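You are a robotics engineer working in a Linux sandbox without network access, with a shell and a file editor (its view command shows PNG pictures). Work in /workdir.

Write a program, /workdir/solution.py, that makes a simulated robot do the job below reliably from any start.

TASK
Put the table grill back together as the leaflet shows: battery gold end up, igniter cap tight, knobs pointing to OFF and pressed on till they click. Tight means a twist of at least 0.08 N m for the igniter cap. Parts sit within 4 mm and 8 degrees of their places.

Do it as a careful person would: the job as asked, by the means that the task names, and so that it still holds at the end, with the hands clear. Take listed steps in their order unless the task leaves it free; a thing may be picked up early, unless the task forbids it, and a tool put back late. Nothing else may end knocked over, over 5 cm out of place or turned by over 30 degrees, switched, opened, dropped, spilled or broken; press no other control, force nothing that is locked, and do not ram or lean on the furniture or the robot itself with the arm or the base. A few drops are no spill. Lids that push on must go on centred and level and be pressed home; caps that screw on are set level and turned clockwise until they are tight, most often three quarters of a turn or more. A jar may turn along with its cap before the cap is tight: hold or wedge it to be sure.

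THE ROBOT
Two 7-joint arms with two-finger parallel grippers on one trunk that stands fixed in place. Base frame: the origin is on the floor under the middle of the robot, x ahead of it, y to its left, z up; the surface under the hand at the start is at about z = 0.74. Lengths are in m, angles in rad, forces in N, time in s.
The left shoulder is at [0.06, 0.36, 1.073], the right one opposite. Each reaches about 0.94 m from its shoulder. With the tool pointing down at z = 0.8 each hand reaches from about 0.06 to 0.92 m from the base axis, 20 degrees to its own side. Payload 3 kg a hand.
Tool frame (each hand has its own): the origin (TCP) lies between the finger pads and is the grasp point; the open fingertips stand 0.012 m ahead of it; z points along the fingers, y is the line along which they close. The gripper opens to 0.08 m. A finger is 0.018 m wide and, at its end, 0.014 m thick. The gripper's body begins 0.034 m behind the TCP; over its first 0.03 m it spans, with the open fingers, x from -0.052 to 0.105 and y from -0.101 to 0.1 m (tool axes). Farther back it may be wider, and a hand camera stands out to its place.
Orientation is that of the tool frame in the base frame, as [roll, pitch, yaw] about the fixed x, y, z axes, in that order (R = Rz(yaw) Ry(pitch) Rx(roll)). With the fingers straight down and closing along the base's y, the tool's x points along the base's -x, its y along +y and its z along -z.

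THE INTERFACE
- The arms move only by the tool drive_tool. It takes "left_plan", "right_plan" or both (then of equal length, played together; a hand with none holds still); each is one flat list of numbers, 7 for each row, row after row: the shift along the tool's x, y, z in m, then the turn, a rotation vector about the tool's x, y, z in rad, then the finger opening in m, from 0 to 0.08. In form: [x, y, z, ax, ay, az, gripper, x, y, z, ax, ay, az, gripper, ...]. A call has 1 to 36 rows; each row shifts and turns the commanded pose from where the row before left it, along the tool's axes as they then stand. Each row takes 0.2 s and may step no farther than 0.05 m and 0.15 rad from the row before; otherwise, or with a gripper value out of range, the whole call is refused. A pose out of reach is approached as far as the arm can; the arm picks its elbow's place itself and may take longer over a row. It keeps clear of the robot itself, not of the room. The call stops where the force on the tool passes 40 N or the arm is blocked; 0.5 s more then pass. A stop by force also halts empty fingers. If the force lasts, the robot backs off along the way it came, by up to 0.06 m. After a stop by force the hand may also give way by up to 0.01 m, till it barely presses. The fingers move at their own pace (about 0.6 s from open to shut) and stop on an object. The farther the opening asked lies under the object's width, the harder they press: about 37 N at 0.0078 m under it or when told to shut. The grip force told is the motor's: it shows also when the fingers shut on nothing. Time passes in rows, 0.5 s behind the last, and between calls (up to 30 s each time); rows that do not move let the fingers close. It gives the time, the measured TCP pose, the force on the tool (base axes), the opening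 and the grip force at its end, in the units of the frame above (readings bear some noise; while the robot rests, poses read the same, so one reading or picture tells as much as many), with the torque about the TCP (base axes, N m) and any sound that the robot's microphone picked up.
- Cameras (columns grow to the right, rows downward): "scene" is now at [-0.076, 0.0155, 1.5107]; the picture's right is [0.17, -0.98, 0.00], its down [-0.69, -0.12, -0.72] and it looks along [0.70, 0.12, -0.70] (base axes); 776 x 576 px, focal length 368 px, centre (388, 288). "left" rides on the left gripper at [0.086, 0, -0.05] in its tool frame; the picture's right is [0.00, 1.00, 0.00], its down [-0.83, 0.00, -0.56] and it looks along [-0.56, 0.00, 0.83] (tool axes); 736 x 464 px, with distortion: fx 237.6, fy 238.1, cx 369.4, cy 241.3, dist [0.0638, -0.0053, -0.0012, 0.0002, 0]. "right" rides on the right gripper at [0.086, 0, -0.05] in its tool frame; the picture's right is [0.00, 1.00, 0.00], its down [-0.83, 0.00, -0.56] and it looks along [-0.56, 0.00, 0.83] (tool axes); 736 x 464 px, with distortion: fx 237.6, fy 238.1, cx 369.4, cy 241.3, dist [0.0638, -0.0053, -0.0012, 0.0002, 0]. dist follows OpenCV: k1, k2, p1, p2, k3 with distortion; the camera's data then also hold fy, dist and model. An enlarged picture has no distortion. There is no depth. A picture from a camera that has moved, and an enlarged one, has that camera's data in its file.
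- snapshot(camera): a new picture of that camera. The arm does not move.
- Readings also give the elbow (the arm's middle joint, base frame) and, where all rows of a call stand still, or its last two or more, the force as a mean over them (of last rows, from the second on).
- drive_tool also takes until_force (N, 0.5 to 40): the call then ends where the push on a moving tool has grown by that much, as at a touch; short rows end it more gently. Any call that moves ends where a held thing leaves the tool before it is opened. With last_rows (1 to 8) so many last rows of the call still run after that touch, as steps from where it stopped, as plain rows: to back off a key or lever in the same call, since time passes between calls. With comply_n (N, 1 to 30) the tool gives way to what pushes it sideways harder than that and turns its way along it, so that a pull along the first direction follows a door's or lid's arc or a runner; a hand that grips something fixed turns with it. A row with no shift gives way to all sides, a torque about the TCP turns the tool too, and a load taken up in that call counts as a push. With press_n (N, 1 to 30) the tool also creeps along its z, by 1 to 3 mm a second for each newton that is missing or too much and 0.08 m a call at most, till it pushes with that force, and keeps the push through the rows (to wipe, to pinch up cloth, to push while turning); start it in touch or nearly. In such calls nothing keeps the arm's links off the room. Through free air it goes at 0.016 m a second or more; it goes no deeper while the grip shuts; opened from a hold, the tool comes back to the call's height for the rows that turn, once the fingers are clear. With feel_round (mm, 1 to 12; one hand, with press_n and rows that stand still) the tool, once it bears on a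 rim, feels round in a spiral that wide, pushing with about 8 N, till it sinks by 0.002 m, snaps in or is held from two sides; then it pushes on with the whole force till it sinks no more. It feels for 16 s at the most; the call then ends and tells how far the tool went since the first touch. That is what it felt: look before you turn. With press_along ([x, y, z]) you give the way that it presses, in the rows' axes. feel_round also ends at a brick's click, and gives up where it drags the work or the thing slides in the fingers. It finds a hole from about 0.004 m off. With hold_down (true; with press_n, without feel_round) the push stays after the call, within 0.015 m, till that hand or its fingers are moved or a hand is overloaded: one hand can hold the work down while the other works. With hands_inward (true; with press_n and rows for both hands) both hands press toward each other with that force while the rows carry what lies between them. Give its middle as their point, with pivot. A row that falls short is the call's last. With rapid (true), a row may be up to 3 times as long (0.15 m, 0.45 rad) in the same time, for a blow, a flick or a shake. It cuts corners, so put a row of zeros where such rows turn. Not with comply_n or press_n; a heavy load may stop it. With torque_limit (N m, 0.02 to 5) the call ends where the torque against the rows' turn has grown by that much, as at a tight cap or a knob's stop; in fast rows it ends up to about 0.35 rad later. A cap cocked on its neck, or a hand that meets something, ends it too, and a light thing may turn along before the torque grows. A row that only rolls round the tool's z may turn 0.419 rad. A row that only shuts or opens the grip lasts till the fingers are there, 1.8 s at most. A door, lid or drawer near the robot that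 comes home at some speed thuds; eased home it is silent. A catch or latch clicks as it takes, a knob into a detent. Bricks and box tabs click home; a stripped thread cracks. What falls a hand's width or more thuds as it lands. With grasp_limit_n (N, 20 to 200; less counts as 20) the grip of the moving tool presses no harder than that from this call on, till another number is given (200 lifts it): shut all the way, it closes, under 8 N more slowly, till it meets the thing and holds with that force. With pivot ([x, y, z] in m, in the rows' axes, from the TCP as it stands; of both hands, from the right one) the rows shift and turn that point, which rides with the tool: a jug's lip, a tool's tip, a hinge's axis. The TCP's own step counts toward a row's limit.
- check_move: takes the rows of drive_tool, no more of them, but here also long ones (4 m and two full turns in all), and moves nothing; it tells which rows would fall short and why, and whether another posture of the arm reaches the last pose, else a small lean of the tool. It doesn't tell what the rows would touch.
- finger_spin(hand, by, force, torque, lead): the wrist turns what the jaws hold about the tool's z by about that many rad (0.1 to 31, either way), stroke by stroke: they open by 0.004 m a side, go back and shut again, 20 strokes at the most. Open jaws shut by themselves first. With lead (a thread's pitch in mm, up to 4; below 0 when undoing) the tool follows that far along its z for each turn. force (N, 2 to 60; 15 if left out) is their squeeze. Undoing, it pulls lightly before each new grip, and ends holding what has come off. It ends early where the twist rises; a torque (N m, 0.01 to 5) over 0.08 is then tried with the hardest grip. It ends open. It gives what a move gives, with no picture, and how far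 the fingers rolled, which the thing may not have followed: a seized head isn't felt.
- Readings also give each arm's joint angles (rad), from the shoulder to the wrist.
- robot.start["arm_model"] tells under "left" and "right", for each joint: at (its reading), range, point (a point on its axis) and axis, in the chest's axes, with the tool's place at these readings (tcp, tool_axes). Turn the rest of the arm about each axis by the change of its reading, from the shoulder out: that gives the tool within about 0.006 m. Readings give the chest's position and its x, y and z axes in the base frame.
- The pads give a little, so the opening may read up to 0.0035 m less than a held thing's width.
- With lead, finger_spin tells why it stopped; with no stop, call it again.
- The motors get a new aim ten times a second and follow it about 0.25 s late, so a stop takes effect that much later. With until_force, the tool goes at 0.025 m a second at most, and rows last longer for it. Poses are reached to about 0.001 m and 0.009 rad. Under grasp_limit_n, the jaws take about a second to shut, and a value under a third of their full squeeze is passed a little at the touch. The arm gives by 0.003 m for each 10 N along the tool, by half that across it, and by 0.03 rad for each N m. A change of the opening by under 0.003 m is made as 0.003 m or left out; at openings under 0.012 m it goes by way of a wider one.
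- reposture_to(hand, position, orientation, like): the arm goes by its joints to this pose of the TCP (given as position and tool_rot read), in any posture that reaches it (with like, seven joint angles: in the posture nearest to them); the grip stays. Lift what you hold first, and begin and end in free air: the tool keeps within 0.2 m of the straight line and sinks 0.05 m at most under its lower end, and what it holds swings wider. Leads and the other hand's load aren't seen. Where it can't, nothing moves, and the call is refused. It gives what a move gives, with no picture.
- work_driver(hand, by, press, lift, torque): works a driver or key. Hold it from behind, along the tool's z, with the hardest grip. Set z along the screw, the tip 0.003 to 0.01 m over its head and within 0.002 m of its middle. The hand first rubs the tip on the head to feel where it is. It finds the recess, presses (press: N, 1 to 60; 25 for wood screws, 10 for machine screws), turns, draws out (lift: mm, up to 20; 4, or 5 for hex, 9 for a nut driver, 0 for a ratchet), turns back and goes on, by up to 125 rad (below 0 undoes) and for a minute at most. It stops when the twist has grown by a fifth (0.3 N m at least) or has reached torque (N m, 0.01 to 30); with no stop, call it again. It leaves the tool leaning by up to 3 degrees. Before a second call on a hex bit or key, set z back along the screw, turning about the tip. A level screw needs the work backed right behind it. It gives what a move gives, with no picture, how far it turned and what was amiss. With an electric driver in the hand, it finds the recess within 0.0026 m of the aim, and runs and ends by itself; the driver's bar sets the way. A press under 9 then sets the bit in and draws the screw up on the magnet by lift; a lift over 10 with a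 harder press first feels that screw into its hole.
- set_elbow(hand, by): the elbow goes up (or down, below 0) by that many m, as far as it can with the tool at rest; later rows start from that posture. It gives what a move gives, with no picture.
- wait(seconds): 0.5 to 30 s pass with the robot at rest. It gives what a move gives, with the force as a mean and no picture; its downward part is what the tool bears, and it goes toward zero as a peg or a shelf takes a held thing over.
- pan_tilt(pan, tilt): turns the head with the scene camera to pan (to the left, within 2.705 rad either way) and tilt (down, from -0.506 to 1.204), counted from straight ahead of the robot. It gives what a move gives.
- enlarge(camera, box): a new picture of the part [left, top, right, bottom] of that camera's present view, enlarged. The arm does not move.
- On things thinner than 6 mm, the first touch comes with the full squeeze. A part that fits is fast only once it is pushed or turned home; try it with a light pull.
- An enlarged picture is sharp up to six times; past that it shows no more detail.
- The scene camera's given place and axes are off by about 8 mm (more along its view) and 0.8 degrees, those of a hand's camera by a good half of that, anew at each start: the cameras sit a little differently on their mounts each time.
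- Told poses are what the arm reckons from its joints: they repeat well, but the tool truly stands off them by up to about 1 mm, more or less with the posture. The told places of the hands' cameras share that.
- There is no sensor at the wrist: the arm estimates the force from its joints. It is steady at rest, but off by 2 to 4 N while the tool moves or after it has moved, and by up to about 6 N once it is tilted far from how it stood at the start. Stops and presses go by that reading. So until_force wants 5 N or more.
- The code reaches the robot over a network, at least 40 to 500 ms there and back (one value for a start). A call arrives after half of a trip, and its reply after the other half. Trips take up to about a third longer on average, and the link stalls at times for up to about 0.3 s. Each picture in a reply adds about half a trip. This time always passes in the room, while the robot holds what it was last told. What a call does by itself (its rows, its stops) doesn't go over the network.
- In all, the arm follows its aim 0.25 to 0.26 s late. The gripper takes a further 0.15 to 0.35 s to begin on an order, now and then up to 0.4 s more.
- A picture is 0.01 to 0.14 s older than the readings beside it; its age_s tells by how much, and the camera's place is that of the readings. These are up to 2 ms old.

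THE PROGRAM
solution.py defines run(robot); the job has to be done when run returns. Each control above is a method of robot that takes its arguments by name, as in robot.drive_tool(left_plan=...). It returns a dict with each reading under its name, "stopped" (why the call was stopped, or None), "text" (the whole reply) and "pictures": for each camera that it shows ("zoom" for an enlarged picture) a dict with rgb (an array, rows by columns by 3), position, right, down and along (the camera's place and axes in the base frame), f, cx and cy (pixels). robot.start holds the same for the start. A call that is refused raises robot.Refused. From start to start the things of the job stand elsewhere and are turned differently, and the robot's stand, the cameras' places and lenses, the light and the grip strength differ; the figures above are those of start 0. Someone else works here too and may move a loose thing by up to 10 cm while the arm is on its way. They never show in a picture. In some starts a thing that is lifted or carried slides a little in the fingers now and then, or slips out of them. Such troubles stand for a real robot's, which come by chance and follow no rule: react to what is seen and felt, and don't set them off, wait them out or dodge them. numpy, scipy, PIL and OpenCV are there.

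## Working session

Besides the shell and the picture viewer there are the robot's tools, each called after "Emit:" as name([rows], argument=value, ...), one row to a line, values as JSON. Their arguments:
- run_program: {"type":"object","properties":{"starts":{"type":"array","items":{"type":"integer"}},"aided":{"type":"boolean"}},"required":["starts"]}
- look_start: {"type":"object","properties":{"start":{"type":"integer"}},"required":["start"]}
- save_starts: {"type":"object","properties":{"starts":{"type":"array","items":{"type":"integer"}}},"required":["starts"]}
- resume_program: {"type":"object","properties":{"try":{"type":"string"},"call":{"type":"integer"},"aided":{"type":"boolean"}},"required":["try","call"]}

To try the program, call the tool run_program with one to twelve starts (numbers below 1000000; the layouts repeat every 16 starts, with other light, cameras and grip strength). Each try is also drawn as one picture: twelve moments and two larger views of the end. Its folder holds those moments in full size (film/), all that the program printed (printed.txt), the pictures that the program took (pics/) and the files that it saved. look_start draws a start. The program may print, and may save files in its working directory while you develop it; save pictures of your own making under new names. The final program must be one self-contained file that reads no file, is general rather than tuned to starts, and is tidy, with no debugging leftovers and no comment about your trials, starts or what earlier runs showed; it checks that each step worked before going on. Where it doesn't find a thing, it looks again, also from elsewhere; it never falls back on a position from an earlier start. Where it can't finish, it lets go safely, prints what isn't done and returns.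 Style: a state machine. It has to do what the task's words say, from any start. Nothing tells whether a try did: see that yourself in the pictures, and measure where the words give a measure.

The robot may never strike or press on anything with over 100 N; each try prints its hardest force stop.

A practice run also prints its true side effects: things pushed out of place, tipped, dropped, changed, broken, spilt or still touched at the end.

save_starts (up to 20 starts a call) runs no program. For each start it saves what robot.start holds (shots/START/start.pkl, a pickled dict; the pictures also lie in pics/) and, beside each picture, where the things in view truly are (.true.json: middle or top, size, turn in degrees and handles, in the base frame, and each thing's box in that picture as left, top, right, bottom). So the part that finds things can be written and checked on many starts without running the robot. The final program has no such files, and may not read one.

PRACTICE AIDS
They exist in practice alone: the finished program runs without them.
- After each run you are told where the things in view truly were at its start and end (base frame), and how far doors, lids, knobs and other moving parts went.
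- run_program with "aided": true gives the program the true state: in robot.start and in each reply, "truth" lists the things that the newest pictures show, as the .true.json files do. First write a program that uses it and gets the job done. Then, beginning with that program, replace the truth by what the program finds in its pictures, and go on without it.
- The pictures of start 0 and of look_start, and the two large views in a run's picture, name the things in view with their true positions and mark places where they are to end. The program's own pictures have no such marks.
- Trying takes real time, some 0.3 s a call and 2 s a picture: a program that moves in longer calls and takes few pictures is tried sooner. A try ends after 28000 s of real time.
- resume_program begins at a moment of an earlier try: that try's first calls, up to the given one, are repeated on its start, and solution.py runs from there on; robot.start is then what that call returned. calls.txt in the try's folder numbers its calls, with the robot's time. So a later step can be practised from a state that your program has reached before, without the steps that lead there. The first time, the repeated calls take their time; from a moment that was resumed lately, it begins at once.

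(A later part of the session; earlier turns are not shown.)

```bash
cd /workdir; cat src/10_geometry.py src/30_vision.py
```

```text
import itertools
import math
from dataclasses import dataclass, field

import cv2
import numpy as np
from scipy import ndimage
from scipy.optimize import least_squares
from scipy.spatial.transform import Rotation

MM = 0.001
DEG = math.pi / 180


# ---------------------------------------------------------------- frames

def frame(place=(0, 0, 0), yaw=0.0, pitch=0.0, roll=0.0):
    """A 4 x 4 pose."""
    pose = np.eye(4)
    pose[:3, :3] = Rotation.from_euler("xyz", [roll, pitch, yaw]).as_matrix()
    pose[:3, 3] = place
    return pose


def nudge(twist):
    """The pose of a shift (three numbers) and a rotation vector (three more)."""
    pose = np.eye(4)
    pose[:3, :3] = Rotation.from_rotvec(twist[3:]).as_matrix()
    pose[:3, 3] = twist[:3]
    return pose


def twist_of(pose):
    return np.r_[pose[:3, 3], Rotation.from_matrix(pose[:3, :3]).as_rotvec()]


def inv(pose):
    return np.linalg.inv(pose)


def apply(pose, points):
    return np.asarray(points) @ pose[:3, :3].T + pose[:3, 3]


def shifted(pose, x=0.0, y=0.0, z=0.0):
    """The pose moved along the axes of the frame that it is given in."""
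    moved = pose.copy()
    moved[:3, 3] += (x, y, z)
    return moved


def yaw_of(pose):
    return math.atan2(pose[1, 0], pose[0, 0])


def tilt_of(pose):
    return math.acos(np.clip(pose[2, 2], -1, 1))


def wrap(angle):
    return (angle + math.pi) % (2 * math.pi) - math.pi


def unit(vectors):
    return vectors / (np.linalg.norm(vectors, axis=-1, keepdims=True) + 1e-12)


def apart(a, b):
    """Distance and angle between two poses."""
    twist = twist_of(inv(a) @ b)
    return np.linalg.norm(twist[:3]), np.linalg.norm(twist[3:])


# ---------------------------------------------------------------- shapes (written in mm)

class Solid:
    """A convex body through a stack of outlines with equally many corners.

    traced says which edges pictures are matched with: "all", "top", "outline" or "none".
    """

    def __init__(self, rings, colour=None, traced="all"):
        rings = np.array(rings, float) * MM
        self.colour, self.traced, (self.levels, self.count) = colour, traced, rings.shape[:2]
        self.corners = rings.reshape(-1, 3)
        self.middle = self.corners.mean(0)
        self.radius = np.linalg.norm(self.corners - self.middle, axis=1).max()
        low, high = rings[:-1], rings[1:]
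        sides = np.cross(np.roll(low, -1, 1) - high, np.roll(high, -1, 1) - low).reshape(-1, 3)
        ends = [np.cross(ring, np.roll(ring, -1, 0)).sum(0) for ring in rings[[0, -1]]]
        normals, anchors = unit(np.vstack([sides, ends])), np.vstack([*low, rings[0, 0], rings[-1, 0]])
        self.normals = normals * np.sign(((anchors - self.middle) * normals).sum(1))[:, None]
        self.offsets = (self.normals * anchors).sum(1)

    def edges(self):
        """Each traced edge as its two corners and its two faces."""
        n, top = self.count, self.levels - 1
        levels = {"none": [], "top": [top]}.get(self.traced, range(self.levels))
        for level, i in itertools.product(levels, range(n)):
            here = level * n + i
            yield here, level * n + (i + 1) % n, here - n if level else -2, here if level < top else -1
            if level < top:
                yield here, here + n, here, level * n + (i - 1) % n

    def contains(self, points):
        return (points @ self.normals.T < self.offsets).all(1)

    def hides(self, points, eye):
        """Which of the points lie behind this body, seen from the eye."""
        rays, hidden = eye - points, np.zeros(len(points), bool)
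        near = np.linalg.norm(np.cross(unit(rays), self.middle - points), axis=1) < self.radius
        rate = rays[near] @ self.normals.T + 1e-15
        cross = (self.offsets - 0.08 * MM - points[near] @ self.normals.T) / rate
        enter = np.where(rate < 0, cross, 0).max(1, initial=0)
        hidden[near] = enter < np.where(rate > 0, cross, 1).min(1, initial=1)
        return hidden


def oblong(length, width, z, x=0.0, y=0.0, corner=0.0):
    """A level outline, with round corners if a radius is given."""
    points = []
    for quarter, (sx, sy) in enumerate([(1, 1), (-1, 1), (-1, -1), (1, -1)]):
        for angle in np.linspace(quarter, quarter + 1, 6 if corner else 1) * math.pi / 2:
            points.append([x + sx * (length / 2 - corner) + corner * math.cos(angle),
                           y + sy * (width / 2 - corner) + corner * math.sin(angle), z])
    return np.array(points)


def circle(radius, z, x=0.0, y=0.0, count=32):
    angles = np.arange(count) * 2 * math.pi / count
    return np.c_[x + radius * np.cos(angles), y + radius * np.sin(angles), np.full(count, z)]


def box(x0, x1, y0, y1, z0, z1, colour=None, traced="all"):
    return Solid([oblong(abs(x1 - x0), abs(y1 - y0), z, (x0 + x1) / 2, (y0 + y1) / 2) for z in (z0, z1)],
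                 colour, traced)


def post(profile, colour=None, traced="all", x=0.0, y=0.0, count=32):
    """An upright round body from pairs of radius and height."""
    return Solid([circle(radius, z, x, y, count) for radius, z in profile], colour, traced)


def rod(profile, y, z, colour=None, count=24):
    """A round body along x from pairs of radius and x."""
    return Solid([circle(radius, x, y, z, count)[:, [2, 0, 1]] for radius, x in profile], colour, "outline")


class Shape:
    """A thing made of solids, with sample points along its edges."""

    def __init__(self, solids, spacing=1.5):
        self.solids = solids
        self.corners = np.vstack([solid.corners for solid in solids])
        rows, first = [], 0
        for number, solid in enumerate(solids):
            for a, b, face, other in solid.edges():
                n, m = solid.normals[face], solid.normals[other]
                sharp = n @ m < 0.9 and solid.traced != "outline"
                count = max(1, round(np.linalg.norm(solid.corners[a] - solid.corners[b]) / MM / spacing))
                rows += [[first + a, first + b, (k + 0.5) / count, sharp, number, *n, *m] for k in range(count)]
            first += len(solid.corners)
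        self.rows = np.array(rows).reshape(-1, 11)
        points, n, m = self.samples()[0], self.rows[:, 5:8], self.rows[:, 8:]
        free = np.ones(len(points), bool)
        for number, solid in enumerate(solids):
            for side in (n + m, n - m, m - n):
                free &= ~solid.contains(points + 0.15 * MM * unit(side)) | (self.rows[:, 4] == number)
        self.rows = self.rows[free]
        self.points, self.along = self.samples()
        self.low, self.high = self.corners.min(0), self.corners.max(0)
        self.middle = (self.low + self.high) / 2

    def samples(self):
        a, b = (self.corners[self.rows[:, k].astype(int)] for k in (0, 1))
        return a + (b - a) * self.rows[:, 2:3], unit(b - a)

    def hides(self, points, eye):
        hidden = np.zeros(len(points), bool)
        for solid in self.solids:
            hidden[~hidden] = solid.hides(points[~hidden], eye)
        return hidden

    def seen_from(self, eye):
        """The numbers of the samples that show as edges from there."""
        rays = unit(eye - self.points)
        a, b = (rays * self.rows[:, 5:8]).sum(1), (rays * self.rows[:, 8:]).sum(1)
        shown = (a * b < 0) | ((self.rows[:, 3] > 0) & (np.minimum(a, b) > 0.12))
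        index = np.flatnonzero(shown & (np.abs((rays * self.along).sum(1)) < 0.96))
        return index[~self.hides(self.points[index], eye)]


# ---------------------------------------------------------------- pictures

class View:
    """An enlarged picture (they have no distortion) and the pose of its camera."""

    def __init__(self, picture, mount=np.eye(4)):
        self.rgb = np.asarray(picture["rgb"])
        self.f, self.centre = picture["f"], np.array([picture["cx"], picture["cy"]]) - 0.5
        self.size = np.array(self.rgb.shape[1::-1])
        self.told = camera_pose(picture)
        self.pose = self.told @ mount
        self.tone = cv2.GaussianBlur(np.log(self.rgb.astype(np.float32) + 25), (0, 0), 1.0)

    def project(self, points):
        local = apply(inv(self.pose), points)
        return self.centre + self.f * local[..., :2] / np.maximum(local[..., 2:], 1e-3)

    def inside(self, pixels, border=0):
        return ((pixels > border) & (pixels < self.size - 1 - border)).all(-1)

    def ground(self, pixels, z):
        """Where the rays through these pixels meet the height z."""
        pixels = np.atleast_2d(pixels)
        rays = np.c_[(pixels - self.centre) / self.f, np.ones(len(pixels))] @ self.pose[:3, :3].T
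        return self.pose[:3, 3] + rays * ((z - self.pose[2, 3]) / np.minimum(rays[:, 2:], -1e-3))

    def scale(self, point):
        """Pixels per metre at a point."""
        return self.f / max(apply(inv(self.pose), point)[2], 0.02)


def camera_pose(picture):
    pose = np.eye(4)
    pose[:3, :3] = Rotation.from_matrix(np.array([picture[k] for k in ("right", "down", "along")]).T).as_matrix()
    pose[:3, 3] = picture["position"]
    return pose


class Trace:
    """The visible edge samples of a shape in a view, to be matched with the picture's edges."""

    def __init__(self, view, shape, pose, blockers=(), most=900):
        self.view, eye = view, view.pose[:3, 3]
        index = shape.seen_from(apply(inv(pose), eye))
        index = index[view.inside(view.project(apply(pose, shape.points[index])), 4)]
        for other, place in blockers:
            points = apply(inv(place) @ pose, shape.points[index])
            index = index[~other.hides(points, apply(inv(place), eye))]
        self.index = index[np.linspace(0, len(index) - 1, min(most, len(index))).astype(int)]
        self.points, self.along = shape.points[self.index], shape.along[self.index]
        self.scale = view.scale(apply(pose, self.points.mean(0) if len(index) else shape.middle))

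    def scan(self, pose, reach):
        """Contrast peaks across each edge, up to reach pixels to both sides."""
        self.pixels = self.view.project(apply(pose, self.points))
        tangent = unit(self.view.project(apply(pose, self.points + MM * self.along)) - self.pixels)
        self.normal = tangent[:, ::-1] * [1, -1]
        self.steps = np.arange(-math.ceil(reach) - 2, math.ceil(reach) + 3)
        profile = 0
        for slide in (-3, -1, 1, 3):
            spots = (self.pixels + slide * tangent)[:, None] + self.steps[:, None] * self.normal[:, None]
            profile = profile + cv2.remap(self.view.tone, spots.astype(np.float32), None, cv2.INTER_LINEAR,
                                          borderMode=cv2.BORDER_REPLICATE) / 4
        slope = np.linalg.norm(np.gradient(profile, axis=1), axis=2)
        before, after = np.roll(slope, 1, 1), np.roll(slope, -1, 1)
        peak = (slope > before) & (slope >= after)
        peak[:, [0, -1]] = False
        self.fine = self.steps + np.where(peak, 0.5 * (after - before) / (2 * slope - before - after + 1e-9), 0)
        self.peaks = np.where(peak, slope ** 2 / (slope ** 2 + 0.035 ** 2), 0)

    def match(self, pose, reach):
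        """Ties each sample to the likeliest edge of the picture within reach (m)."""
        reach = max(reach * self.scale, 2.0)
        self.scan(pose, reach)
        best = (self.peaks * np.exp(-2 * (self.fine / reach) ** 2)).argmax(1)
        rows = np.arange(len(best))
        self.weight = self.peaks[rows, best]
        self.found = self.pixels + self.fine[rows, best][:, None] * self.normal

    def misses(self, pose):
        """How far (m) each sample lies from the edge that it is tied to."""
        return ((self.view.project(apply(pose, self.points)) - self.found) * self.normal).sum(1) / self.scale

    def support(self, pose):
        """The share of the samples that lie on a clear edge."""
        limit = max(0.4 * MM, 1.2 / self.scale)
        self.match(pose, 2 * limit)
        return float(np.mean((np.abs(self.misses(pose)) < limit) & (self.weight > 0.2)))


def search(trace, pose, pivot, spans):
    """The best pose on a grid of shifts and turns (spans, along the axes of the pivot frame)."""
    def moved(twist):
        return pivot @ nudge(twist) @ inv(pivot) @ pose

    trace.match(pose, 0)
    rates = np.array([trace.misses(moved(1e-4 * axis)) - trace.misses(pose) for axis in np.eye(6)]) / 1e-4
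    sweeps = np.sqrt(np.mean(rates ** 2, axis=1)) * spans
    step = max(0.35 * MM, 0.8 / trace.scale)
    while np.prod(2 * np.ceil(sweeps / step) + 1) > 12000:
        step *= 1.15
    axes = [np.linspace(-s, s, 2 * int(n) + 1) for s, n in zip(spans, np.ceil(sweeps / step))]
    grid = np.array(list(itertools.product(*axes)), np.float32)
    rates = (rates * trace.scale).astype(np.float32)
    trace.scan(pose, min(np.abs(rates.T) @ spans, key=lambda reach: -reach) + 2)
    blur = 0.8 * step * trace.scale
    kernel = np.exp(-0.5 * (np.arange(-math.ceil(3 * blur), math.ceil(3 * blur) + 1) / blur) ** 2)
    reward = np.exp(ndimage.grey_dilation(np.log(trace.peaks + 1e-6), structure=np.log(kernel)[None]))
    columns = np.rint(grid @ rates).astype(int) - trace.steps[0]
    scores = reward[np.arange(len(reward)), np.clip(columns, 0, len(trace.steps) - 1)].mean(1)
    scores -= 0.01 * ((grid / np.maximum(spans, 1e-9)) ** 2).sum(1)
    return moved(grid[scores.argmax()].astype(float)), step


def fit(view, shape, pose, spans, slack=np.zeros(6), blockers=(), pivot=None):
    """Fits a shape to a picture. Returns the pose and the share of its edges that were found.

    spans are the shifts and turns that are searched; slack is the play left in the other directions.
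    """
    spans, guess = np.array(spans, float), pose
    pivot = pose @ frame(shape.middle) if pivot is None else pivot
    wide = spans
    for _ in range(3):
        trace = Trace(view, shape, pose, blockers, 400)
        if len(trace.index) < 25:
            return pose, 0.0
        pose, step = search(trace, pose, pose @ inv(guess) @ pivot, wide)
        if step < max(0.6 * MM, 1.0 / trace.scale):
            break
        wide = wide / 3
    play = np.maximum(spans, slack)
    free = play > 0

    def moved(values):
        twist = np.zeros(6)
        twist[free] = values * play[free]
        return pivot @ nudge(twist) @ inv(pivot) @ guess

    values = twist_of(inv(pivot) @ pose @ inv(guess) @ pivot)[free] / play[free]
    for reach in (1.4 * MM, 0.9 * MM, 0.6 * MM):
        trace = Trace(view, shape, pose, blockers)
        if len(trace.index) < 25:
            return pose, 0.0
        trace.match(pose, reach)
        blur = max(reach / 4, 0.6 / trace.scale)
        for _ in range(4):
            misses = trace.misses(pose)
            rates = np.array([trace.misses(moved(values + 0.01 * axis)) - misses for axis in np.eye(len(values))]) / 0.01
            weights = trace.weight / (1 + (misses / blur) ** 2) / (4 * blur) ** 2
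            values = values - np.linalg.solve((rates * weights) @ rates.T + np.eye(len(values)),
                                              (rates * weights) @ misses + values)
            pose = moved(values)
    return pose, trace.support(pose)
```

```bash
cd /workdir; cat dev/explib.py dev/shapefit.py dev/m_parts.py dev/m_grill.py dev/grill.json dev/mont.py dev/e5.py
```

```text
import numpy as np, cv2, math, os, pickle, time
from scipy.spatial.transform import Rotation as Rot
np.set_printoptions(precision=4, suppress=True, linewidth=200)
def down(yaw=0.0, pitch=0.0, roll=0.0):
    """fingers down; yaw about base z; pitch>0 leans fingertips back toward the robot (camera looks more straight down)"""
    R0=np.diag([-1.,1.,-1.])
    return Rot.from_euler('z',yaw).as_matrix()@Rot.from_euler('y',pitch).as_matrix()@Rot.from_euler('x',roll).as_matrix()@R0
class X:
    def __init__(s,robot):
        s.r=robot; s.last=robot.start; s.g={h:min(0.08,robot.start[h+'_gripper_width']) for h in('left','right')}
    def pose(s,h):
        return np.array(s.last[h+'_position']), Rot.from_euler('xyz',s.last[h+'_tool_rot']).as_matrix()
    def call(s,name,**k):
        r=getattr(s.r,name)(**k)
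        if 'left_position' in r: s.last=r
        return r
    def rows(s,p,R,p1,R1,g,step=0.04,turn=0.14):
        rv=Rot.from_matrix(R.T@R1).as_rotvec()
        n=max(1,math.ceil(np.linalg.norm(p1-p)/step),math.ceil(np.linalg.norm(rv)/turn))
        out=[]
        for i in range(n):
            Ri=R@Rot.from_rotvec(rv*i/n).as_matrix()
            out+=list(Ri.T@(p1-p)/n)+list(rv/n)+[g]
        return [float(v) for v in out]
    def go(s,h,p1,R1=None,g=None,step=0.04,show=False,**k):
        p,R=s.pose(h)
        if R1 is None: R1=R
        if g is not None: s.g[h]=g
        rows=s.rows(p,R,np.array(p1,float),R1,s.g[h],step)
        while rows:
            r=s.call('drive_tool',**{h+'_plan':rows[:252]},**k); rows=rows[252:]
            if r['stopped']: break
        p,R=s.pose(h)
        print('go',h,np.array(p1),'err',(p-p1)*1000,Rot.from_matrix(R@R1.T).as_rotvec()*1000,'F',r[h+'_force'],'w',r[h+'_gripper_width'],r['stopped'],list(r.get('pictures',{})))
        if show: print(r['text'])
        return r
    def zoom(s,h,P,half=60):
        """enlarge round a base point"""
        if h=='scene':
            c=s.r.start['pictures']['scene']; W,H=776,576
            d=np.array(P)-c['position']; u=c['cx']+c['f']*(d@c['right'])/(d@c['along']); v=c['cy']+c['f']*(d@c['down'])/(d@c['along'])
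        else:
            p,R=s.pose(h); W,H=736,464
            d=R.T@(np.array(P)-p)-[0.086,0,-0.05]
            x=d@[0,1,0];y=d@[-.8265,0,-.563];z=d@[-.563,0,.8265]
            x/=z;y/=z;r2=x*x+y*y;k=1+.0638*r2-.0053*r2*r2
            u=369.4+237.6*x*k; v=241.3+238.1*y*k
        hv=half*H/W
        u=min(max(u,half),W-half); v=min(max(v,hv),H-hv)
        r=s.r.enlarge(camera=h,box=[int(u-half),int(v-hv),int(u+half),int(v+hv)])
        return r
import sys, glob, json, os
exec(open('/workdir/src/10_geometry.py').read()); exec(open('/workdir/src/30_vision.py').read())
np.set_printoptions(precision=3, suppress=True, linewidth=200)
def load(f,mount=np.eye(4)):
    j=json.load(open(f[:-4]+'.json')); j['rgb']=cv2.imread(f)[...,::-1].copy(); v=View(j,mount); v.name=f; return v
def overlay(v,shape,pose,blockers=(),gain=1.3,crop=True,im=None):
    t=Trace(v,shape,pose,blockers,3000); 
    if im is None: im=np.clip(v.rgb[...,::-1]*gain,0,255).astype(np.uint8).copy()
    if len(t.index)<2: return im
    t.support(pose); ok=(np.abs(t.misses(pose))<max(.4e-3,1.2/t.scale))&(t.weight>.2)
    for p,o in zip(t.pixels,ok): cv2.circle(im,(int(p[0]*16),int(p[1]*16)),18,(0,255,0) if o else (255,0,255),-1,cv2.LINE_AA,4)
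    if crop:
        lo=np.maximum(t.pixels.min(0)-25,0).astype(int); hi=(t.pixels.max(0)+25).astype(int); im=im[lo[1]:hi[1],lo[0]:hi[0]]
    return im
def sheet(ims,out,cols=3,W=620,H=400,rot=True,names=None):
    a=[]
    for k,i in enumerate(ims):
        s=min(W/i.shape[1],H/i.shape[0]); i=cv2.resize(i,None,fx=s,fy=s,interpolation=cv2.INTER_AREA if s<1 else cv2.INTER_CUBIC)
        if rot: i=i[::-1,::-1]
        c=np.zeros((H,W,3),np.uint8); c[:min(H,i.shape[0]),:min(W,i.shape[1])]=i[:H,:W]; a.append(c)
        if names: cv2.putText(c,str(names[k]),(3,14),0,0.5,(0,255,255),1)
    while len(a)%cols: a.append(np.zeros((H,W,3),np.uint8))
    cv2.imwrite(out,np.vstack([np.hstack(a[i:i+cols]) for i in range(0,len(a),cols)]))
def refine(maker,params,free,obs,reaches=(2,1.5,1,.7,.5,.5),prior=3.0,viewplay=(.4e-3,1.5e-3),objplay=(5e-3,5e-3,1e-3,0,0,.1),verbose=True):
    """obs: list of [view, object number]; poses list is obs.poses. Fits the shape's numbers, object poses and a small play per view."""
    views,nums,poses=obs['views'],obs['nums'],obs['poses']; blockers=obs.get('blockers',[()]*len(views))
    p0=np.array([params[k] for k in free],float); nP=len(free); nO=len(poses); nV=len(views)
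    x=np.zeros(nP+6*nO+6*nV); sig=np.r_[np.full(nP,prior),np.tile(objplay,nO),np.tile([viewplay[0]]*3+[viewplay[1]]*3,nV)]+1e-9
    def par(x): return {**params,**dict(zip(free,p0+x[:nP]))}
    def pose(x,i):
        o=nP+6*nums[i]; v=nP+6*nO+6*i
        return poses[nums[i]]@nudge(x[o:o+6])@nudge(x[v:v+6])
    for reach in reaches:
        sh=maker(**par(x)); base=sh.points.copy(); d=[]
        for k in range(nP):
            y=x.copy(); y[k]+=.01; c=sh.corners; sh.corners=np.vstack([s.corners for s in maker(**par(y)).solids]); d.append((sh.samples()[0]-base)/.01); sh.corners=c
        x0=x.copy(); tr=[Trace(v,sh,pose(x,i),blockers[i],2500) for i,v in enumerate(views)]
        for i,t in enumerate(tr):
            if len(t.index)>5: t.match(pose(x,i),reach*1e-3)
        for it in range(4):
            A=np.diag(1/sig**2); b=x/sig**2
            for i,t in enumerate(tr):
                if len(t.index)<=5: continue
                def res(y):
                    t.points=base[t.index]+sum((y[k]-x0[k])*d[k][t.index] for k in range(nP)); return t.misses(pose(y,i))
                cols=list(range(nP))+list(range(nP+6*nums[i],nP+6*nums[i]+6))+list(range(nP+6*nO+6*i,nP+6*nO+6*i+6))
                r=res(x); J=[]
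                for c in cols:
                    y=x.copy(); e=.01 if c<nP else 1e-5; y[c]+=e; J.append((res(y)-r)/e)
                J=np.array(J); bl=max(reach*1e-3/4,.6/t.scale); w=t.weight/(1+(r/bl)**2)/(2*bl)**2
                A[np.ix_(cols,cols)]+=(J*w)@J.T; b[cols]+=(J*w)@r
            x=x-np.linalg.solve(A,b)
    sd=np.sqrt(np.diag(np.linalg.inv(A))); out=par(x); sh=maker(**out)
    if verbose: print(', '.join(f'{k}={out[k]:.2f}(±{sd[i]:.2f})' for i,k in enumerate(free)))
    ps=[pose(x,i) for i in range(nV)]
    obs['poses']=[poses[k]@nudge(x[nP+6*k:nP+6*k+6]) for k in range(nO)]
    return out,sh,ps
exec(open('/workdir/dev/shapefit.py').read())
import pickle
HL,HR=np.load('dev/hl.npy'),np.load('dev/hr.npy')
S=pickle.load(open('runs/007_start0/shots.pkl','rb'))
def R5(*n): return [load(f'runs/005_start0/pics/{k:03d}_zoom.png',HL if k<48 else HR) for k in n]
def R7(tag): return [View(p,HL if p['hand']=='left' else HR) for p in S if p['tag']==tag]
def briquette(L,W,h,H,l,w,dx,dy,dr,b):
    return Shape([Solid([oblong(L,W,b,corner=1),oblong(L,W,h,corner=1),oblong(l,w,H,corner=1)],traced='outline')]+[post([(dr,H),(dr,H+.2)],traced='top',x=a*dx,y=c*dy,count=12) for a in(-1,1) for c in(-1,1)],1.0)
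def tray(L,W,H,e,s,d,fl):
    p=(L-2*e+d)/4
    return Shape([box(-L/2,L/2,-W/2,W/2,0,fl,traced='outline')]+[box(-L/2,L/2,k*(W/2-s),k*W/2,fl,H) for k in(-1,1)]+[box(k*(L/2-e),k*L/2,-W/2+s,W/2-s,fl,H) for k in(-1,1)]+[box(k*p-d/2,k*p+d/2,-W/2+s,W/2-s,fl,H) for k in(-1,0,1)])
def burner(L,bl,bw,bh,r,z,tl,tw,th,t0,r2,c):
    return Shape([box(-L/2,-L/2+bl,-bw/2,bw/2,0,bh),rod([(r,-L/2+bl),(r,L/2-tl-c),(r2,L/2-tl)],0,z),box(L/2-tl,L/2,-tw/2,tw/2,t0,th)])
def grate(L,W,e,H,r,z,p,hl,ht,h0,h1,hy):
    return Shape([box(k*(L/2-e),k*L/2,-W/2,W/2,0,H) for k in(-1,1)]+[rod([(r,-L/2+e-1),(r,L/2-e+1)],(k-3.5)*p,z,count=12) for k in range(8)]+[box(-hl,hl,-hy-ht/2,-hy+ht/2,h0,h1)])
def cup(L,W,H,c,t,dl):
    return Shape([Solid([oblong(L-dl,W-dl,0,corner=c),oblong(L,W,H,corner=c)],traced='top')])
def knob(r,h,fl,fw,H,s0,s1,sw,c):
    return Shape([post([(r,0),(r,h)]),Solid([oblong(fl,fw,h,corner=c),oblong(fl,fw,H,corner=c)]),box(s0,s1,-sw/2,sw/2,H,H+.2,traced='top')],1.0)
def cap(r,h,r2,H,br,bh):
    return Shape([post([(r,0),(r,h),(r2,H)]),post([(br,H+.2),(br,bh)])],1.0)
def battery(r,z0,z1,H,pr,ph,hw,hh,hr):
    return Shape([post([(r,z0),(r,z1)],traced='outline'),post([(r+.01,z1+.3),(r+.01,H)]),post([(pr,H),(pr,ph)],count=16),box(-hw,hw,-hw,hw,0,hh)],1.0)
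Z=.7404
J={'briquette':(briquette,dict(L=33,W=41,h=14,H=24,l=17,w=22,dx=4,dy=5.5,dr=1.8,b=0.3),R7('briquette')+R5(50,53,55),(.601,-.051,-1)),
'tray':(tray,dict(L=157,W=50,H=12,e=3,s=3,d=3,fl=3),R5(42,44,47),(.73,.621,26)),
'burner':(burner,dict(L=157,bl=22,bw=20,bh=21,r=9,z=11,tl=12,tw=10,th=14.3,t0=0,r2=6,c=3),R5(27,30,35,37,40),(.612,.481,3)),
'grate':(grate,dict(L=157,W=108,e=7,H=6,r=2.2,z=3.5,p=14,hl=35,ht=5,h0=20,h1=34,hy=49),R5(27,30,32,35,40),(.627,.375,-5)),
'cup':(cup,dict(L=90,W=36,H=22,c=5,t=1,dl=0),R5(73,75,77),(.914,-.157,19)),
'knob':(knob,dict(r=14,h=9,fl=28,fw=10,H=25,s0=2,s1=13,sw=4,c=1.5),R5(58,60,63,65,67),(.643,-.19,40)),
'cap':(cap,dict(r=14.5,h=26,r2=12.5,H=28,br=8.5,bh=31),R5(58,65,67,70)+R7('cap'),(.665,-.284,0)),
'battery':(battery,dict(r=7,z0=3,z1=35,H=53,pr=2.7,ph=54.5,hw=24,hh=20,hr=8),R5(65,67,70)+R7('battery'),(.745,-.293,3))}
if __name__=='__main__':
  ims=[]
  for k in sys.argv[1:]:
    mk,P,views,(x,y,a)=J[k]; T=frame([x,y,Z],a*DEG); sh=mk(**P)
    sp=[.02,.02,0,0,0,.4 if k in('knob','battery') else 0] if k in('knob','cap','battery') else [.003,.003,0,0,0,.03]
    r=[fit(v,sh,T,sp) for v in views]; print(k,[(np.round(p[:2,3]*1000,1).tolist(),round(yaw_of(p)/DEG,1),round(q,2)) for p,q in r])
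    T=max(r,key=lambda a:a[1])[0] if k in('knob','cap','battery') else T
    obs=dict(views=views,nums=[0]*len(views),poses=[T])
    P,sh,ps=refine(mk,P,[n for n in P if n not in('b','t0','dl','t','z0','hr')],obs,reaches=(2.5,2,1.5,1,.7,.5,.4,.4),viewplay=(.4e-3,1.5e-3),objplay=(5e-3,5e-3,.3e-3,0,0,.1))
    print('   pose',obs['poses'][0][:3,3]*1000,yaw_of(obs['poses'][0])/DEG,[round(Trace(v,sh,p).support(p),2) for v,p in zip(views,ps) if len(Trace(v,sh,p).index)>5])
    ims+=[overlay(views[i],sh,ps[i]) for i in ((1,2) if k!='battery' else (1,4))]
  sheet(ims,'pics/t.png',4,460,340)
exec(open('/workdir/dev/shapefit.py').read())
P=dict(xf=-121,xw=-45,xb=122,hw=115.8,t=4,tt=2,ch=3,top=97,pan=59.5,sx=-85,sy=76,dr=8.1,dz=61,sr=3.2,sz=69.5,st=71.8,str_=2.0,nr=11.1,ni=8.5,nz=71.7,lz=88,lb=82.5,lx=10,lw=18,lc=93.7,fl=29,tz=55,gz=63,gi=30.2,go=82.,gt=4,px=10,nb=5.7,nf=10.7,fz=33.5,fL=48.5,fW=21.5,foot=10,tx0=-67,tx1=-61.5,tw=3,cw=2,cd=3)
def wall(x0,x1,y0,y1,z0,z1,cut,cw,cd,traced='all'):
    """box whose top is chamfered on one side: cut = (axis, sign)"""
    lo=[min(x0,x1),min(y0,y1)]; hi=[max(x0,x1),max(y0,y1)]; a,s=cut
    def ring(lo,hi,z): return oblong(hi[0]-lo[0],hi[1]-lo[1],z,(lo[0]+hi[0])/2,(lo[1]+hi[1])/2)
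    l2,h2=list(lo),list(hi)
    if s>0: h2[a]-=cw
    else: l2[a]+=cw
    return [box(x0,x1,y0,y1,z0,z1-cd,traced=traced),Solid(ring(lo,hi,z1-cd),ring(l2,h2,z1))]
def grill(xf,xw,xb,hw,t,tt,ch,top,pan,sx,sy,dr,dz,sr,sz,st,str_,nr,ni,nz,lz,lb,lx,lw,lc,fl,tz,gz,gi,go,gt,px,nb,nf,fz,fL,fW,foot,tx0,tx1,tw,cw,cd):
    fx=(xw+xb)/2
    s=[box(xf,xw,-hw,hw,foot,pan,traced='top'),box(xw,xb,-hw,hw,foot,fl,traced='none'),
       *wall(xw,xw+t,-hw,hw,fl,top,(0,1),t-tt,ch,'top'),*wall(xb-t,xb,-hw,hw,fl,top,(0,-1),t-tt,ch,'top'),
       post(nr,pan+.2,nz,x=sx),post(ni,nz+.2,nz+.21,x=sx,traced='top'),box(fx-fL,fx+fL,-fW,fW,fl,fz,traced='top')]
    for k in (-1,1):
        s+=[*wall(xw,xb,k*(hw-t),k*hw,fl,top,(1,-k),t-tt,ch,'top'),post(dr,pan,dz,x=sx,y=k*sy,traced='top'),post(sr,dz,sz,x=sx,y=k*sy,traced='outline'),post(sr,sz,st,x=sx,y=k*sy,top=str_)]
        s+=[Solid(*[np.array([[tx0,k*sy,z],[tx1,k*sy-tw,z],[tx1,k*sy+tw,z]]) for z in (pan,pan+.3)],traced='top')]
    for w,d,n in ((xw+t,1,nf),(xb-t,-1,nb)):
        s+=[box(w,w+d*lx,-lw,lw,lb,lz)]
        for k in (-1,1):
            m=(gi+go)/2
            s+=[box(w,w+d*lx,k*lc,k*(hw-t),lb,lz),*wall(w,w+d*px,k*(gi-gt),k*gi,fl,gz,(1,k),cw,cd),*wall(w,w+d*px,k*go,k*(go+gt),fl,gz,(1,-k),cw,cd),
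                *wall(w,w+d*px,k*gi,k*(m-n),fl,tz,(1,k),cw,cd),*wall(w,w+d*px,k*(m+n),k*go,fl,tz,(1,-k),cw,cd)]
    return Shape(s,2.0)
if __name__=='__main__':
    fs=sorted(glob.glob('runs/003_start0/pics/*zoom.png'))[:2]+sorted(glob.glob('runs/004_start0/pics/*zoom.png'))[9:]
    M=np.load('dev/hl.npy'); views=[load(f,M) for f in fs]; G=frame([.7485,.1815,.741],4.7*DEG); sh=grill(**P)
    for it in range(3):
        obs=dict(views=views,nums=[0]*len(views),poses=[G])
        P,sh,ps=refine(grill,P,[k for k in P if k not in('foot','fl','top','xb')],obs,reaches=(1.5,1.0,.7,.5) if it==0 else (.7,.5,.4),viewplay=(.7e-3,2e-3),objplay=(5e-3,5e-3,3e-3,0,0,.1),prior=1.5); G=obs['poses'][0]
        cg=[inv(v.pose)@p for v,p in zip(views,ps)]
        def res(x): return np.concatenate([twist_of(inv(G@nudge(np.r_[x[6:9],0,0,x[9]])@frame([0.03,0,.07]))@v.told@nudge(x[:6])@c@frame([0.03,0,.07]))/([.5e-3]*3+[2e-3]*3) for v,c in zip(views,cg)])
        r=least_squares(res,np.r_[twist_of(M),0,0,0,0],loss='soft_l1'); M=nudge(r.x[:6]); G=G@nudge(np.r_[r.x[6:9],0,0,r.x[9]])
        print(r.x*1000,G[:3,3]*1000,yaw_of(G)/DEG); 
        for v in views: v.pose=v.told@M
    print(np.round(r.fun.reshape(-1,6)*([.5]*3+[2]*3),1)[2::4])
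    json.dump(P,open('dev/grill.json','w')); np.save('dev/hl.npy',M)
    sheet([overlay(views[i],sh,ps[i],gain=1.1) for i in (0,7,10,29)],'pics/t.png',2,900,560)
{"xf": -121.34291581748134, "xw": -45.82877468145982, "xb": 122, "hw": 115.85487924258955, "t": 4.05354541948494, "tt": 2.2161667077472167, "ch": 2.9991388778592043, "top": 97, "pan": 59.73990809626485, "sx": -85.65277804059689, "sy": 75.90659395042867, "dr": 8.203860437833379, "dz": 61.02516988713577, "sr": 3.2187904089827155, "sz": 69.77510701111278, "st": 71.7986171079476, "str_": 2.0457150618439814, "nr": 11.117023960889975, "ni": 8.892211742135057, "nz": 71.81688065476433, "lz": 87.71179121438982, "lb": 82.2679545229533, "lx": 10.016455569615182, "lw": 17.94071001361048, "lc": 93.87207985160299, "fl": 29, "tz": 54.907509972475445, "gz": 62.92677746438255, "gi": 30.674612361539378, "go": 82.51415176300281, "gt": 4.1000904285978965, "px": 10.047734916975024, "nb": 5.7154855618461395, "nf": 10.737073328908014, "fz": 33.32249909797502, "fL": 47.80649087485069, "fW": 20.757540503207604, "foot": 10, "tx0": -67.67500810441983, "tx1": -62.89079844283298, "tw": 2.555156224053944, "cw": 1.9939395894360719, "cd": 3.011256813128595}import sys,cv2,numpy as np,glob
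# usage: mont.py out cols scale [rot] files...
out=sys.argv[1]; cols=int(sys.argv[2]); sc=float(sys.argv[3]); fs=sys.argv[4:]
rot=False
if fs[0]=='rot': rot=True; fs=fs[1:]
W,H=int(736*sc),int(464*sc)
a=[]
for f in fs:
    i=cv2.imread(f)
    s=min(W/i.shape[1],H/i.shape[0]); i=cv2.resize(i,None,fx=s,fy=s,interpolation=cv2.INTER_AREA)
    if rot: i=np.ascontiguousarray(i[::-1,::-1])
    c=np.zeros((H,W,3),np.uint8); c[:min(H,i.shape[0]),:min(W,i.shape[1])]=i[:H,:W]
    cv2.putText(c,f.split('/')[-1][:-4],(3,14),0,0.5,(0,255,255),1); a.append(c)
while len(a)%cols: a.append(np.zeros((H,W,3),np.uint8))
cv2.imwrite(out,np.vstack([np.hstack(a[i:i+cols]) for i in range(0,len(a),cols)]))
def run(robot):
    x=X(robot)
    G=np.array([0.749,0.182,0.74]); yaw=math.radians(5)
    Rg=Rot.from_euler('z',yaw).as_matrix()
    def g(a,b,c): return G+Rg@np.array([a,b,c])
    tags=[]
    def shot(tag,h,P,half):
        x.call('wait',seconds=0.5)
        r=x.zoom(h,P,half); p=r['pictures']['zoom']; p['tag']=tag; p['hand']=h; p['tool']=x.pose(h); p['w']=x.last[h+'_gripper_width']; tags.append(p)
    x.go('left',[0.5,0.55,1.0],down())
    h='right'
    for p,R in [(g(-0.1,-0.08,0.19),down(0.3)),(g(-0.08,-0.1,0.2),down(1.3)),(g(-0.1,-0.08,0.19),down(2.6)),(g(-0.1,-0.08,0.19),down(1.3,0,0.0)),(g(-0.12,-0.08,0.19),down(-0.6)),(g(-0.07,-0.08,0.18),down(0.3,-0.4))]:
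        x.go(h,p,R); shot('grill',h,g(-0.02,-0.02,0.07),230)
    def views(tag,P,half,h0,yaws):
        P=np.array(P)
        for yaw,pitch in yaws:
            R=down(yaw,pitch)
            x.go(h,P+[0,0,h0],R)
            shot(tag,h,P,half)
    Y=[(0,0),(1.0,0),(2.2,0),(1.0,0.3),(-1.0,0)]
    views('briquette',[0.601,-0.051,0.752],75,0.085,Y)
    views('knob',[0.617,-0.172,0.755],62,0.065,Y)
    views('cap',[0.645,-0.268,0.755],62,0.075,Y)
    views('battery',[0.735,-0.29,0.77],85,0.075,Y)
    x.go(h,[0.62,-0.2,0.9],down())
    for gg in (0.08,0.04,0.02):
        x.go(h,[0.62,-0.2,0.9],down(),g=gg); x.go(h,[0.62,-0.2,0.9],down(),g=gg); shot('fingers',h,[0.62,-0.2,0.9],170 if gg>0.05 else 110)
    x.go(h,[0.7,-0.2,0.95],down(0.9,-0.2),g=0.08); shot('leaflet',h,[1.0,0.12,0.82],220)
    x.go(h,[0.82,-0.15,0.95],down(1.4,-0.2)); shot('leaflet',h,[1.0,0.12,0.82],260)
    x.go(h,[0.5,-0.4,1.0],down())
    h='left'
    x.go(h,[0.75,0.36,0.95],down(-0.6,-0.2)); shot('leaflet',h,[1.0,0.12,0.82],260)
    for gg in (0.08,0.04,0.02):
        x.go(h,[0.62,0.45,0.9],down(),g=gg); x.go(h,[0.62,0.45,0.9],down(),g=gg); shot('fingers',h,[0.62,0.45,0.9],170 if gg>0.05 else 110)
    pickle.dump(tags,open('shots.pkl','wb'))
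    # drag the far grate
    R=down(-1.57+0.087)
    x.go(h,[0.75,0.4,0.9],R,g=0.0)
    x.go(h,[0.80,0.40,0.9],R); x.go(h,[0.80,0.40,0.765],R)
    shot('drag',h,[0.8,0.4,0.745],150)
    r=x.go(h,[0.80,0.40,0.75],R,step=0.001,until_force=5)
    p,R=x.pose(h)
    r=x.call('drive_tool',left_plan=x.rows(p,R,p+[-0.02,0.0,0],R,0.0,step=0.003),press_n=8); print(r['text'])
    x.go(h,x.pose(h)[0]+[0,0,0.08],R)
```

View /workdir/start0/pics/000_scene.png

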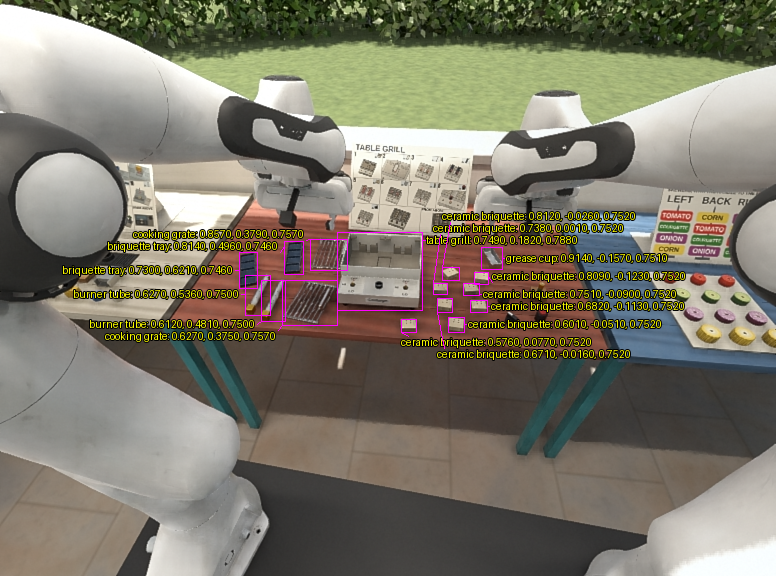

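```bash
cd /workdir; ls pics shots/0 shots/0/* runs/002_start0/pics runs/003_start0/pics; cat runs/007_start0/printed.txt | head -60; cat runs/007_start0/calls.txt | head -70; nproc; free -g
```

```text
shots/0/start.pkl

pics:
all0.png
all1.png
t.png
t2.png

runs/002_start0/pics:
001_zoom.png
002_zoom.png
003_zoom.png
004_zoom.png

runs/003_start0/pics:
004_zoom.png
005_zoom.png

shots/0:
pics
start.pkl

shots/0/pics:
000_left.json
000_left.png
000_left.true.json
000_right.json
000_right.png
000_right.true.json
000_scene.json
000_scene.png
000_scene.true.json
go left [0.5  0.55 1.  ] err [-0.3  0.3  0. ] [-3.5927  0.0029 -1.5927] F [1.4, 0.3, -0.8] w 0.08 None []
go right [0.6564 0.0936 0.93  ] err [ 0.647   0.9112 -0.7   ] [-6.3035 -1.9312 -5.4073] F [0.0, 0.7, 1.8] w 0.08 None []
go right [0.678  0.0754 0.94  ] err [ 0.38   -0.2081  0.1   ] [2.3493 1.0085 7.5942] F [-0.9, 2.2, 1.5] w 0.08 None []
go right [0.6564 0.0936 0.93  ] err [-0.953   0.6112  0.4   ] [-4.1097  0.1309  3.5891] F [-0.1, 0.8, -0.6] w 0.08 None []
go right [0.6564 0.0936 0.93  ] err [ 0.347  -0.8888  0.2   ] [ 3.4264 -2.607  -1.4105] F [1.1, 0.5, 1.9] w 0.08 None []
go right [0.6364 0.0918 0.93  ] err [ 0.6709 -0.2457  0.2   ] [-0.1806  2.5503 -3.5911] F [2.4, 1.8, 0.0] w 0.08 None []
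go right [0.6862 0.0962 0.92  ] err [-0.3388  0.4965  0.2   ] [-6.1137  2.2807  3.4251] F [2.1, 2.0, 0.5] w 0.08 None []
go right [ 0.601 -0.051  0.837] err [-0.2  0.8 -0.7] [ 1.5801 -7.0029 -3.5871] F [2.4, 0.5, -0.2] w 0.08 None []
go right [ 0.601 -0.051  0.837] err [0.4 0.1 0.4] [0.2549 4.1039 1.5891] F [1.5, -1.0, -0.2] w 0.08 None []
go right [ 0.601 -0.051  0.837] err [ 0.3 -0.3  0.2] [2.8787 2.8398 4.5938] F [1.0, 1.3, 0.4] w 0.08 None []
go right [ 0.601 -0.051  0.837] err [ 0.4 -0.4  0.6] [ 1.7043 -2.9005  2.061 ] F [3.7, 2.7, -0.3] w 0.08 None []
go right [ 0.601 -0.051  0.837] err [-0.1  0.4  0.3] [-2.8444 -1.1228  0.4065] F [2.0, 0.6, 1.2] w 0.08 None []
go right [ 0.617 -0.172  0.82 ] err [ 0.7  0.5 -0.8] [ 5.5959 -0.9816  6.5954] F [-1.4, 2.1, 2.4] w 0.08 None []
go right [ 0.617 -0.172  0.82 ] err [-0.7  0.1  0.2] [-1.464   1.4222  1.5922] F [1.1, 1.5, 2.5] w 0.08 None []
go right [ 0.617 -0.172  0.82 ] err [ 0.4 -0.9 -0.3] [-2.5051 -5.0444  4.5991] F [0.3, 0.7, 0.5] w 0.08 None []
go right [ 0.617 -0.172  0.82 ] err [-0.5  0.2  0.7] [-1.5166  5.0463  0.5241] F [1.7, 1.1, 0.3] w 0.08 None []
go right [ 0.617 -0.172  0.82 ] err [-0.4 -0.3 -0. ] [ 7.7642 -2.86   -3.6091] F [0.8, 1.2, 0.1] w 0.08 None []
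go right [ 0.645 -0.268  0.83 ] err [1.1 0.8 0.5] [ 0.598  -2.9989  3.5935] F [1.7, 1.6, 1.2] w 0.08 None []
go right [ 0.645 -0.268  0.83 ] err [ 0.7  0.8 -0.3] [-7.8328  0.7449  3.6052] F [1.0, 1.2, 0.7] w 0.08 None []
go right [ 0.645 -0.268  0.83 ] err [-0.1  0.  -0.5] [ 0.9389 -1.2864  2.5927] F [1.3, 0.0, -0.4] w 0.08 None []
go right [ 0.645 -0.268  0.83 ] err [-0.6  0.2  0.4] [ 3.3818 -3.9852 -0.9405] F [1.4, -0.5, 2.0] w 0.08 None []
go right [ 0.645 -0.268  0.83 ] err [-0.2 -0.1  0.1] [-0.8568  1.3426 -5.5927] F [1.1, 0.7, 1.0] w 0.08 None []
go right [ 0.735 -0.29   0.845] err [-0.5  0.3 -0.1] [-5.5837 -5.01    3.5787] F [1.0, 0.7, -0.3] w 0.08 None []
go right [ 0.735 -0.29   0.845] err [0.7 0.4 0.9] [0.8568 1.3426 5.5927] F [1.2, 0.2, 1.7] w 0.08 None []
go right [ 0.735 -0.29   0.845] err [-0.3  1.  -0.9] [-2.1209  2.8998  4.5926] F [0.5, 0.7, -1.9] w 0.08 None []
go right [ 0.735 -0.29   0.845] err [0.1 0.1 0.8] [-0.1729 -3.9696  0.6509] F [-1.4, 1.0, -1.0] w 0.08 None []
go right [ 0.735 -0.29   0.845] err [ 0.  -0.2  0.4] [ 0.3206 -0.4985  1.4073] F [0.4, 1.2, 1.1] w 0.08 None []
go right [ 0.62 -0.2   0.9 ] err [ 0.1  0.  -0.7] [ 1.5891 -2.0029 -3.5911] F [1.9, 2.4, 0.8] w 0.08 None []
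go right [ 0.62 -0.2   0.9 ] err [0.3 0.4 0.7] [1.5801 7.0029 3.5871] F [1.3, 2.4, 1.0] w 0.08 None []
go right [ 0.62 -0.2   0.9 ] err [ 0.1 -0.3 -0.1] [ 3.5962 -1.9935  3.5962] F [1.0, 2.2, 0.1] w 0.08 None []
go right [ 0.62 -0.2   0.9 ] err [0.2 0.1 0.2] [-5.601  -2.9843 -5.601 ] F [1.1, 2.2, 0.1] w 0.0401 None []
go right [ 0.62 -0.2   0.9 ] err [-0.8 -0.3 -0.6] [ 2.5962 -1.9953  3.5952] F [1.1, 2.1, 0.2] w 0.0401 None []
go right [ 0.62 -0.2   0.9 ] err [ 0.2 -0.1  0.6] [ 1.6122  6.9955 -5.5982] F [0.6, 1.3, 0.5] w 0.0199 None []
go right [ 0.62 -0.2   0.9 ] err [ 0.   0.1 -0.2] [-6.5855 -4.0118  3.5795] F [0.8, 1.4, 1.3] w 0.0199 None []
go right [ 0.7  -0.2   0.95] err [ 0.5 -1.  -0.5] [ 2.5985 -1.5514  0.6742] F [0.0, -0.5, -0.8] w 0.0798 None []
go right [ 0.82 -0.15  0.95] err [-0.6  0.2 -0.5] [-1.058   5.739   7.6982] F [1.1, 1.4, 0.0] w 0.0798 None []
go right [ 0.5 -0.4  1. ] err [-1.1  1.1  0. ] [ 3.5801 -7.0064 -3.5801] F [0.8, 1.2, 0.9] w 0.0798 None []
go left [0.75 0.36 0.95] err [-0.8  1.2  0.5] [-2.3465  2.8097  2.6954] F [1.4, 0.8, 0.2] w 0.08 None []
go left [0.62 0.45 0.9 ] err [ 1.7 -1.  -0.2] [ 0.4034 -5.0003 -1.5916] F [1.9, 0.7, 0.6] w 0.08 None []
go left [0.62 0.45 0.9 ] err [-1.2  0.4 -0.5] [-1.5911  2.0013 -1.5911] F [2.5, 0.0, -1.1] w 0.08 None []
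go left [0.62 0.45 0.9 ] err [ 0.9 -0.2 -0.1] [-1.5911  2.0013 -1.5911] F [1.4, -0.3, -1.8] w 0.0401 None []
go left [0.62 0.45 0.9 ] err [-0.5  0.6  0.7] [-1.5911  2.0013 -1.5911] F [1.8, -0.4, -1.1] w 0.0401 None []
go left [0.62 0.45 0.9 ] err [-0.5 -0.3 -0.6] [-3.5958 -3.9971 -1.5998] F [2.0, 0.4, -0.8] w 0.0199 None []
go left [0.62 0.45 0.9 ] err [ 0.3 -0.2  0.2] [ 3.5947  6.9989 -0.6052] F [1.4, -1.4, -0.9] w 0.0199 None []
go left [0.75 0.4  0.9 ] err [0.  0.5 0.5] [ 2.1351 -1.4065  4.4058] F [0.7, -0.7, -0.8] w 0.0 None []
go left [0.8 0.4 0.9] err [ 0.1  0.  -0.3] [ 2.1301 -1.4139 -2.5942] F [0.1, -1.3, -0.2] w 0.0 None []
go left [0.8   0.4   0.765] err [ 0.4 -0.2  0.6] [-7.1978  1.9782 -2.6017] F [1.5, -0.8, 1.6] w 0.0 None []
go left [0.8  0.4  0.75] err [-0.2 -0.3  9. ] [ 0.0364 -0.4057  3.4073] F [2.2, -0.2, 0.8] w 0.0 stopped in row 10 (left hand): the force on the tool changed by as much as was asked; the commanded pose now lies on the row's line, as far along as the tool got []
time: 142.6
left_position: [0.7836, 0.3998, 0.759]
left_tool_rot: [3.135, 0.002, 1.663]
left_force: [4.2, -1.2, 9.2]
left_torque: [0.19, 0.07, 0.01]
left_gripper_width: 0.0
left_gripper_force: 28.3
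left_joint angles: [-0.122, 0.977, 0.086, 1.391, -0.098, 0.771, -1.484]
left_elbow: [0.3671, 0.3912, 1.181]
right_position: [0.4995, -0.3992, 0.9998]
right_tool_rot: [3.14, 0.004, 3.141]
right_force: [0.1, 0.1, 1.1]
1 2.0 s drive_tool
2 3.9 s drive_tool
3 5.0 s wait
4 5.0 s enlarge
5 7.2 s drive_tool
6 8.2 s wait
7 8.3 s enlarge
8 10.9 s drive_tool
9 11.9 s wait
10 12.0 s enlarge
11 14.8 s drive_tool
12 15.8 s wait
13 15.9 s enlarge
14 19.3 s drive_tool
15 20.3 s wait
16 20.4 s enlarge
17 22.8 s drive_tool
18 23.8 s wait
19 23.9 s enlarge
20 25.4 s drive_tool
21 26.5 s wait
22 26.5 s enlarge
23 28.7 s drive_tool
24 29.8 s wait
25 29.8 s enlarge
26 32.3 s drive_tool
27 33.3 s wait
28 33.4 s enlarge
29 35.8 s drive_tool
30 36.8 s wait
31 36.8 s enlarge
32 40.4 s drive_tool
33 41.5 s wait
34 41.5 s enlarge
35 43.7 s drive_tool
36 44.7 s wait
37 44.8 s enlarge
38 47.0 s drive_tool
39 48.0 s wait
40 48.1 s enlarge
41 50.4 s drive_tool
42 51.5 s wait
43 51.5 s enlarge
44 54.1 s drive_tool
45 55.2 s wait
46 55.2 s enlarge
47 58.8 s drive_tool
48 59.8 s wait
49 59.9 s enlarge
50 62.0 s drive_tool
51 63.1 s wait
52 63.1 s enlarge
53 65.3 s drive_tool
54 66.4 s wait
55 66.4 s enlarge
56 68.8 s drive_tool
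57 69.8 s wait
58 69.9 s enlarge
59 72.3 s drive_tool
60 73.3 s wait
61 73.4 s enlarge
62 77.0 s drive_tool
63 78.0 s wait
64 78.0 s enlarge
65 80.2 s drive_tool
66 81.3 s wait
67 81.5 s enlarge
68 83.6 s drive_tool
69 84.7 s wait
70 84.7 s enlarge
2
               total        used        free      shared  buff/cache   available
Mem:               3           0           3           0           0           3
Swap:              0           0           0
```

```bash
cd /workdir; python3 dev/mont.py pics/t.png 2 1.2 runs/002_start0/pics/*.png; python3 dev/mont.py pics/t2.png 2 1.2 rot runs/003_start0/pics/*.png
```

```text
(no output)
```

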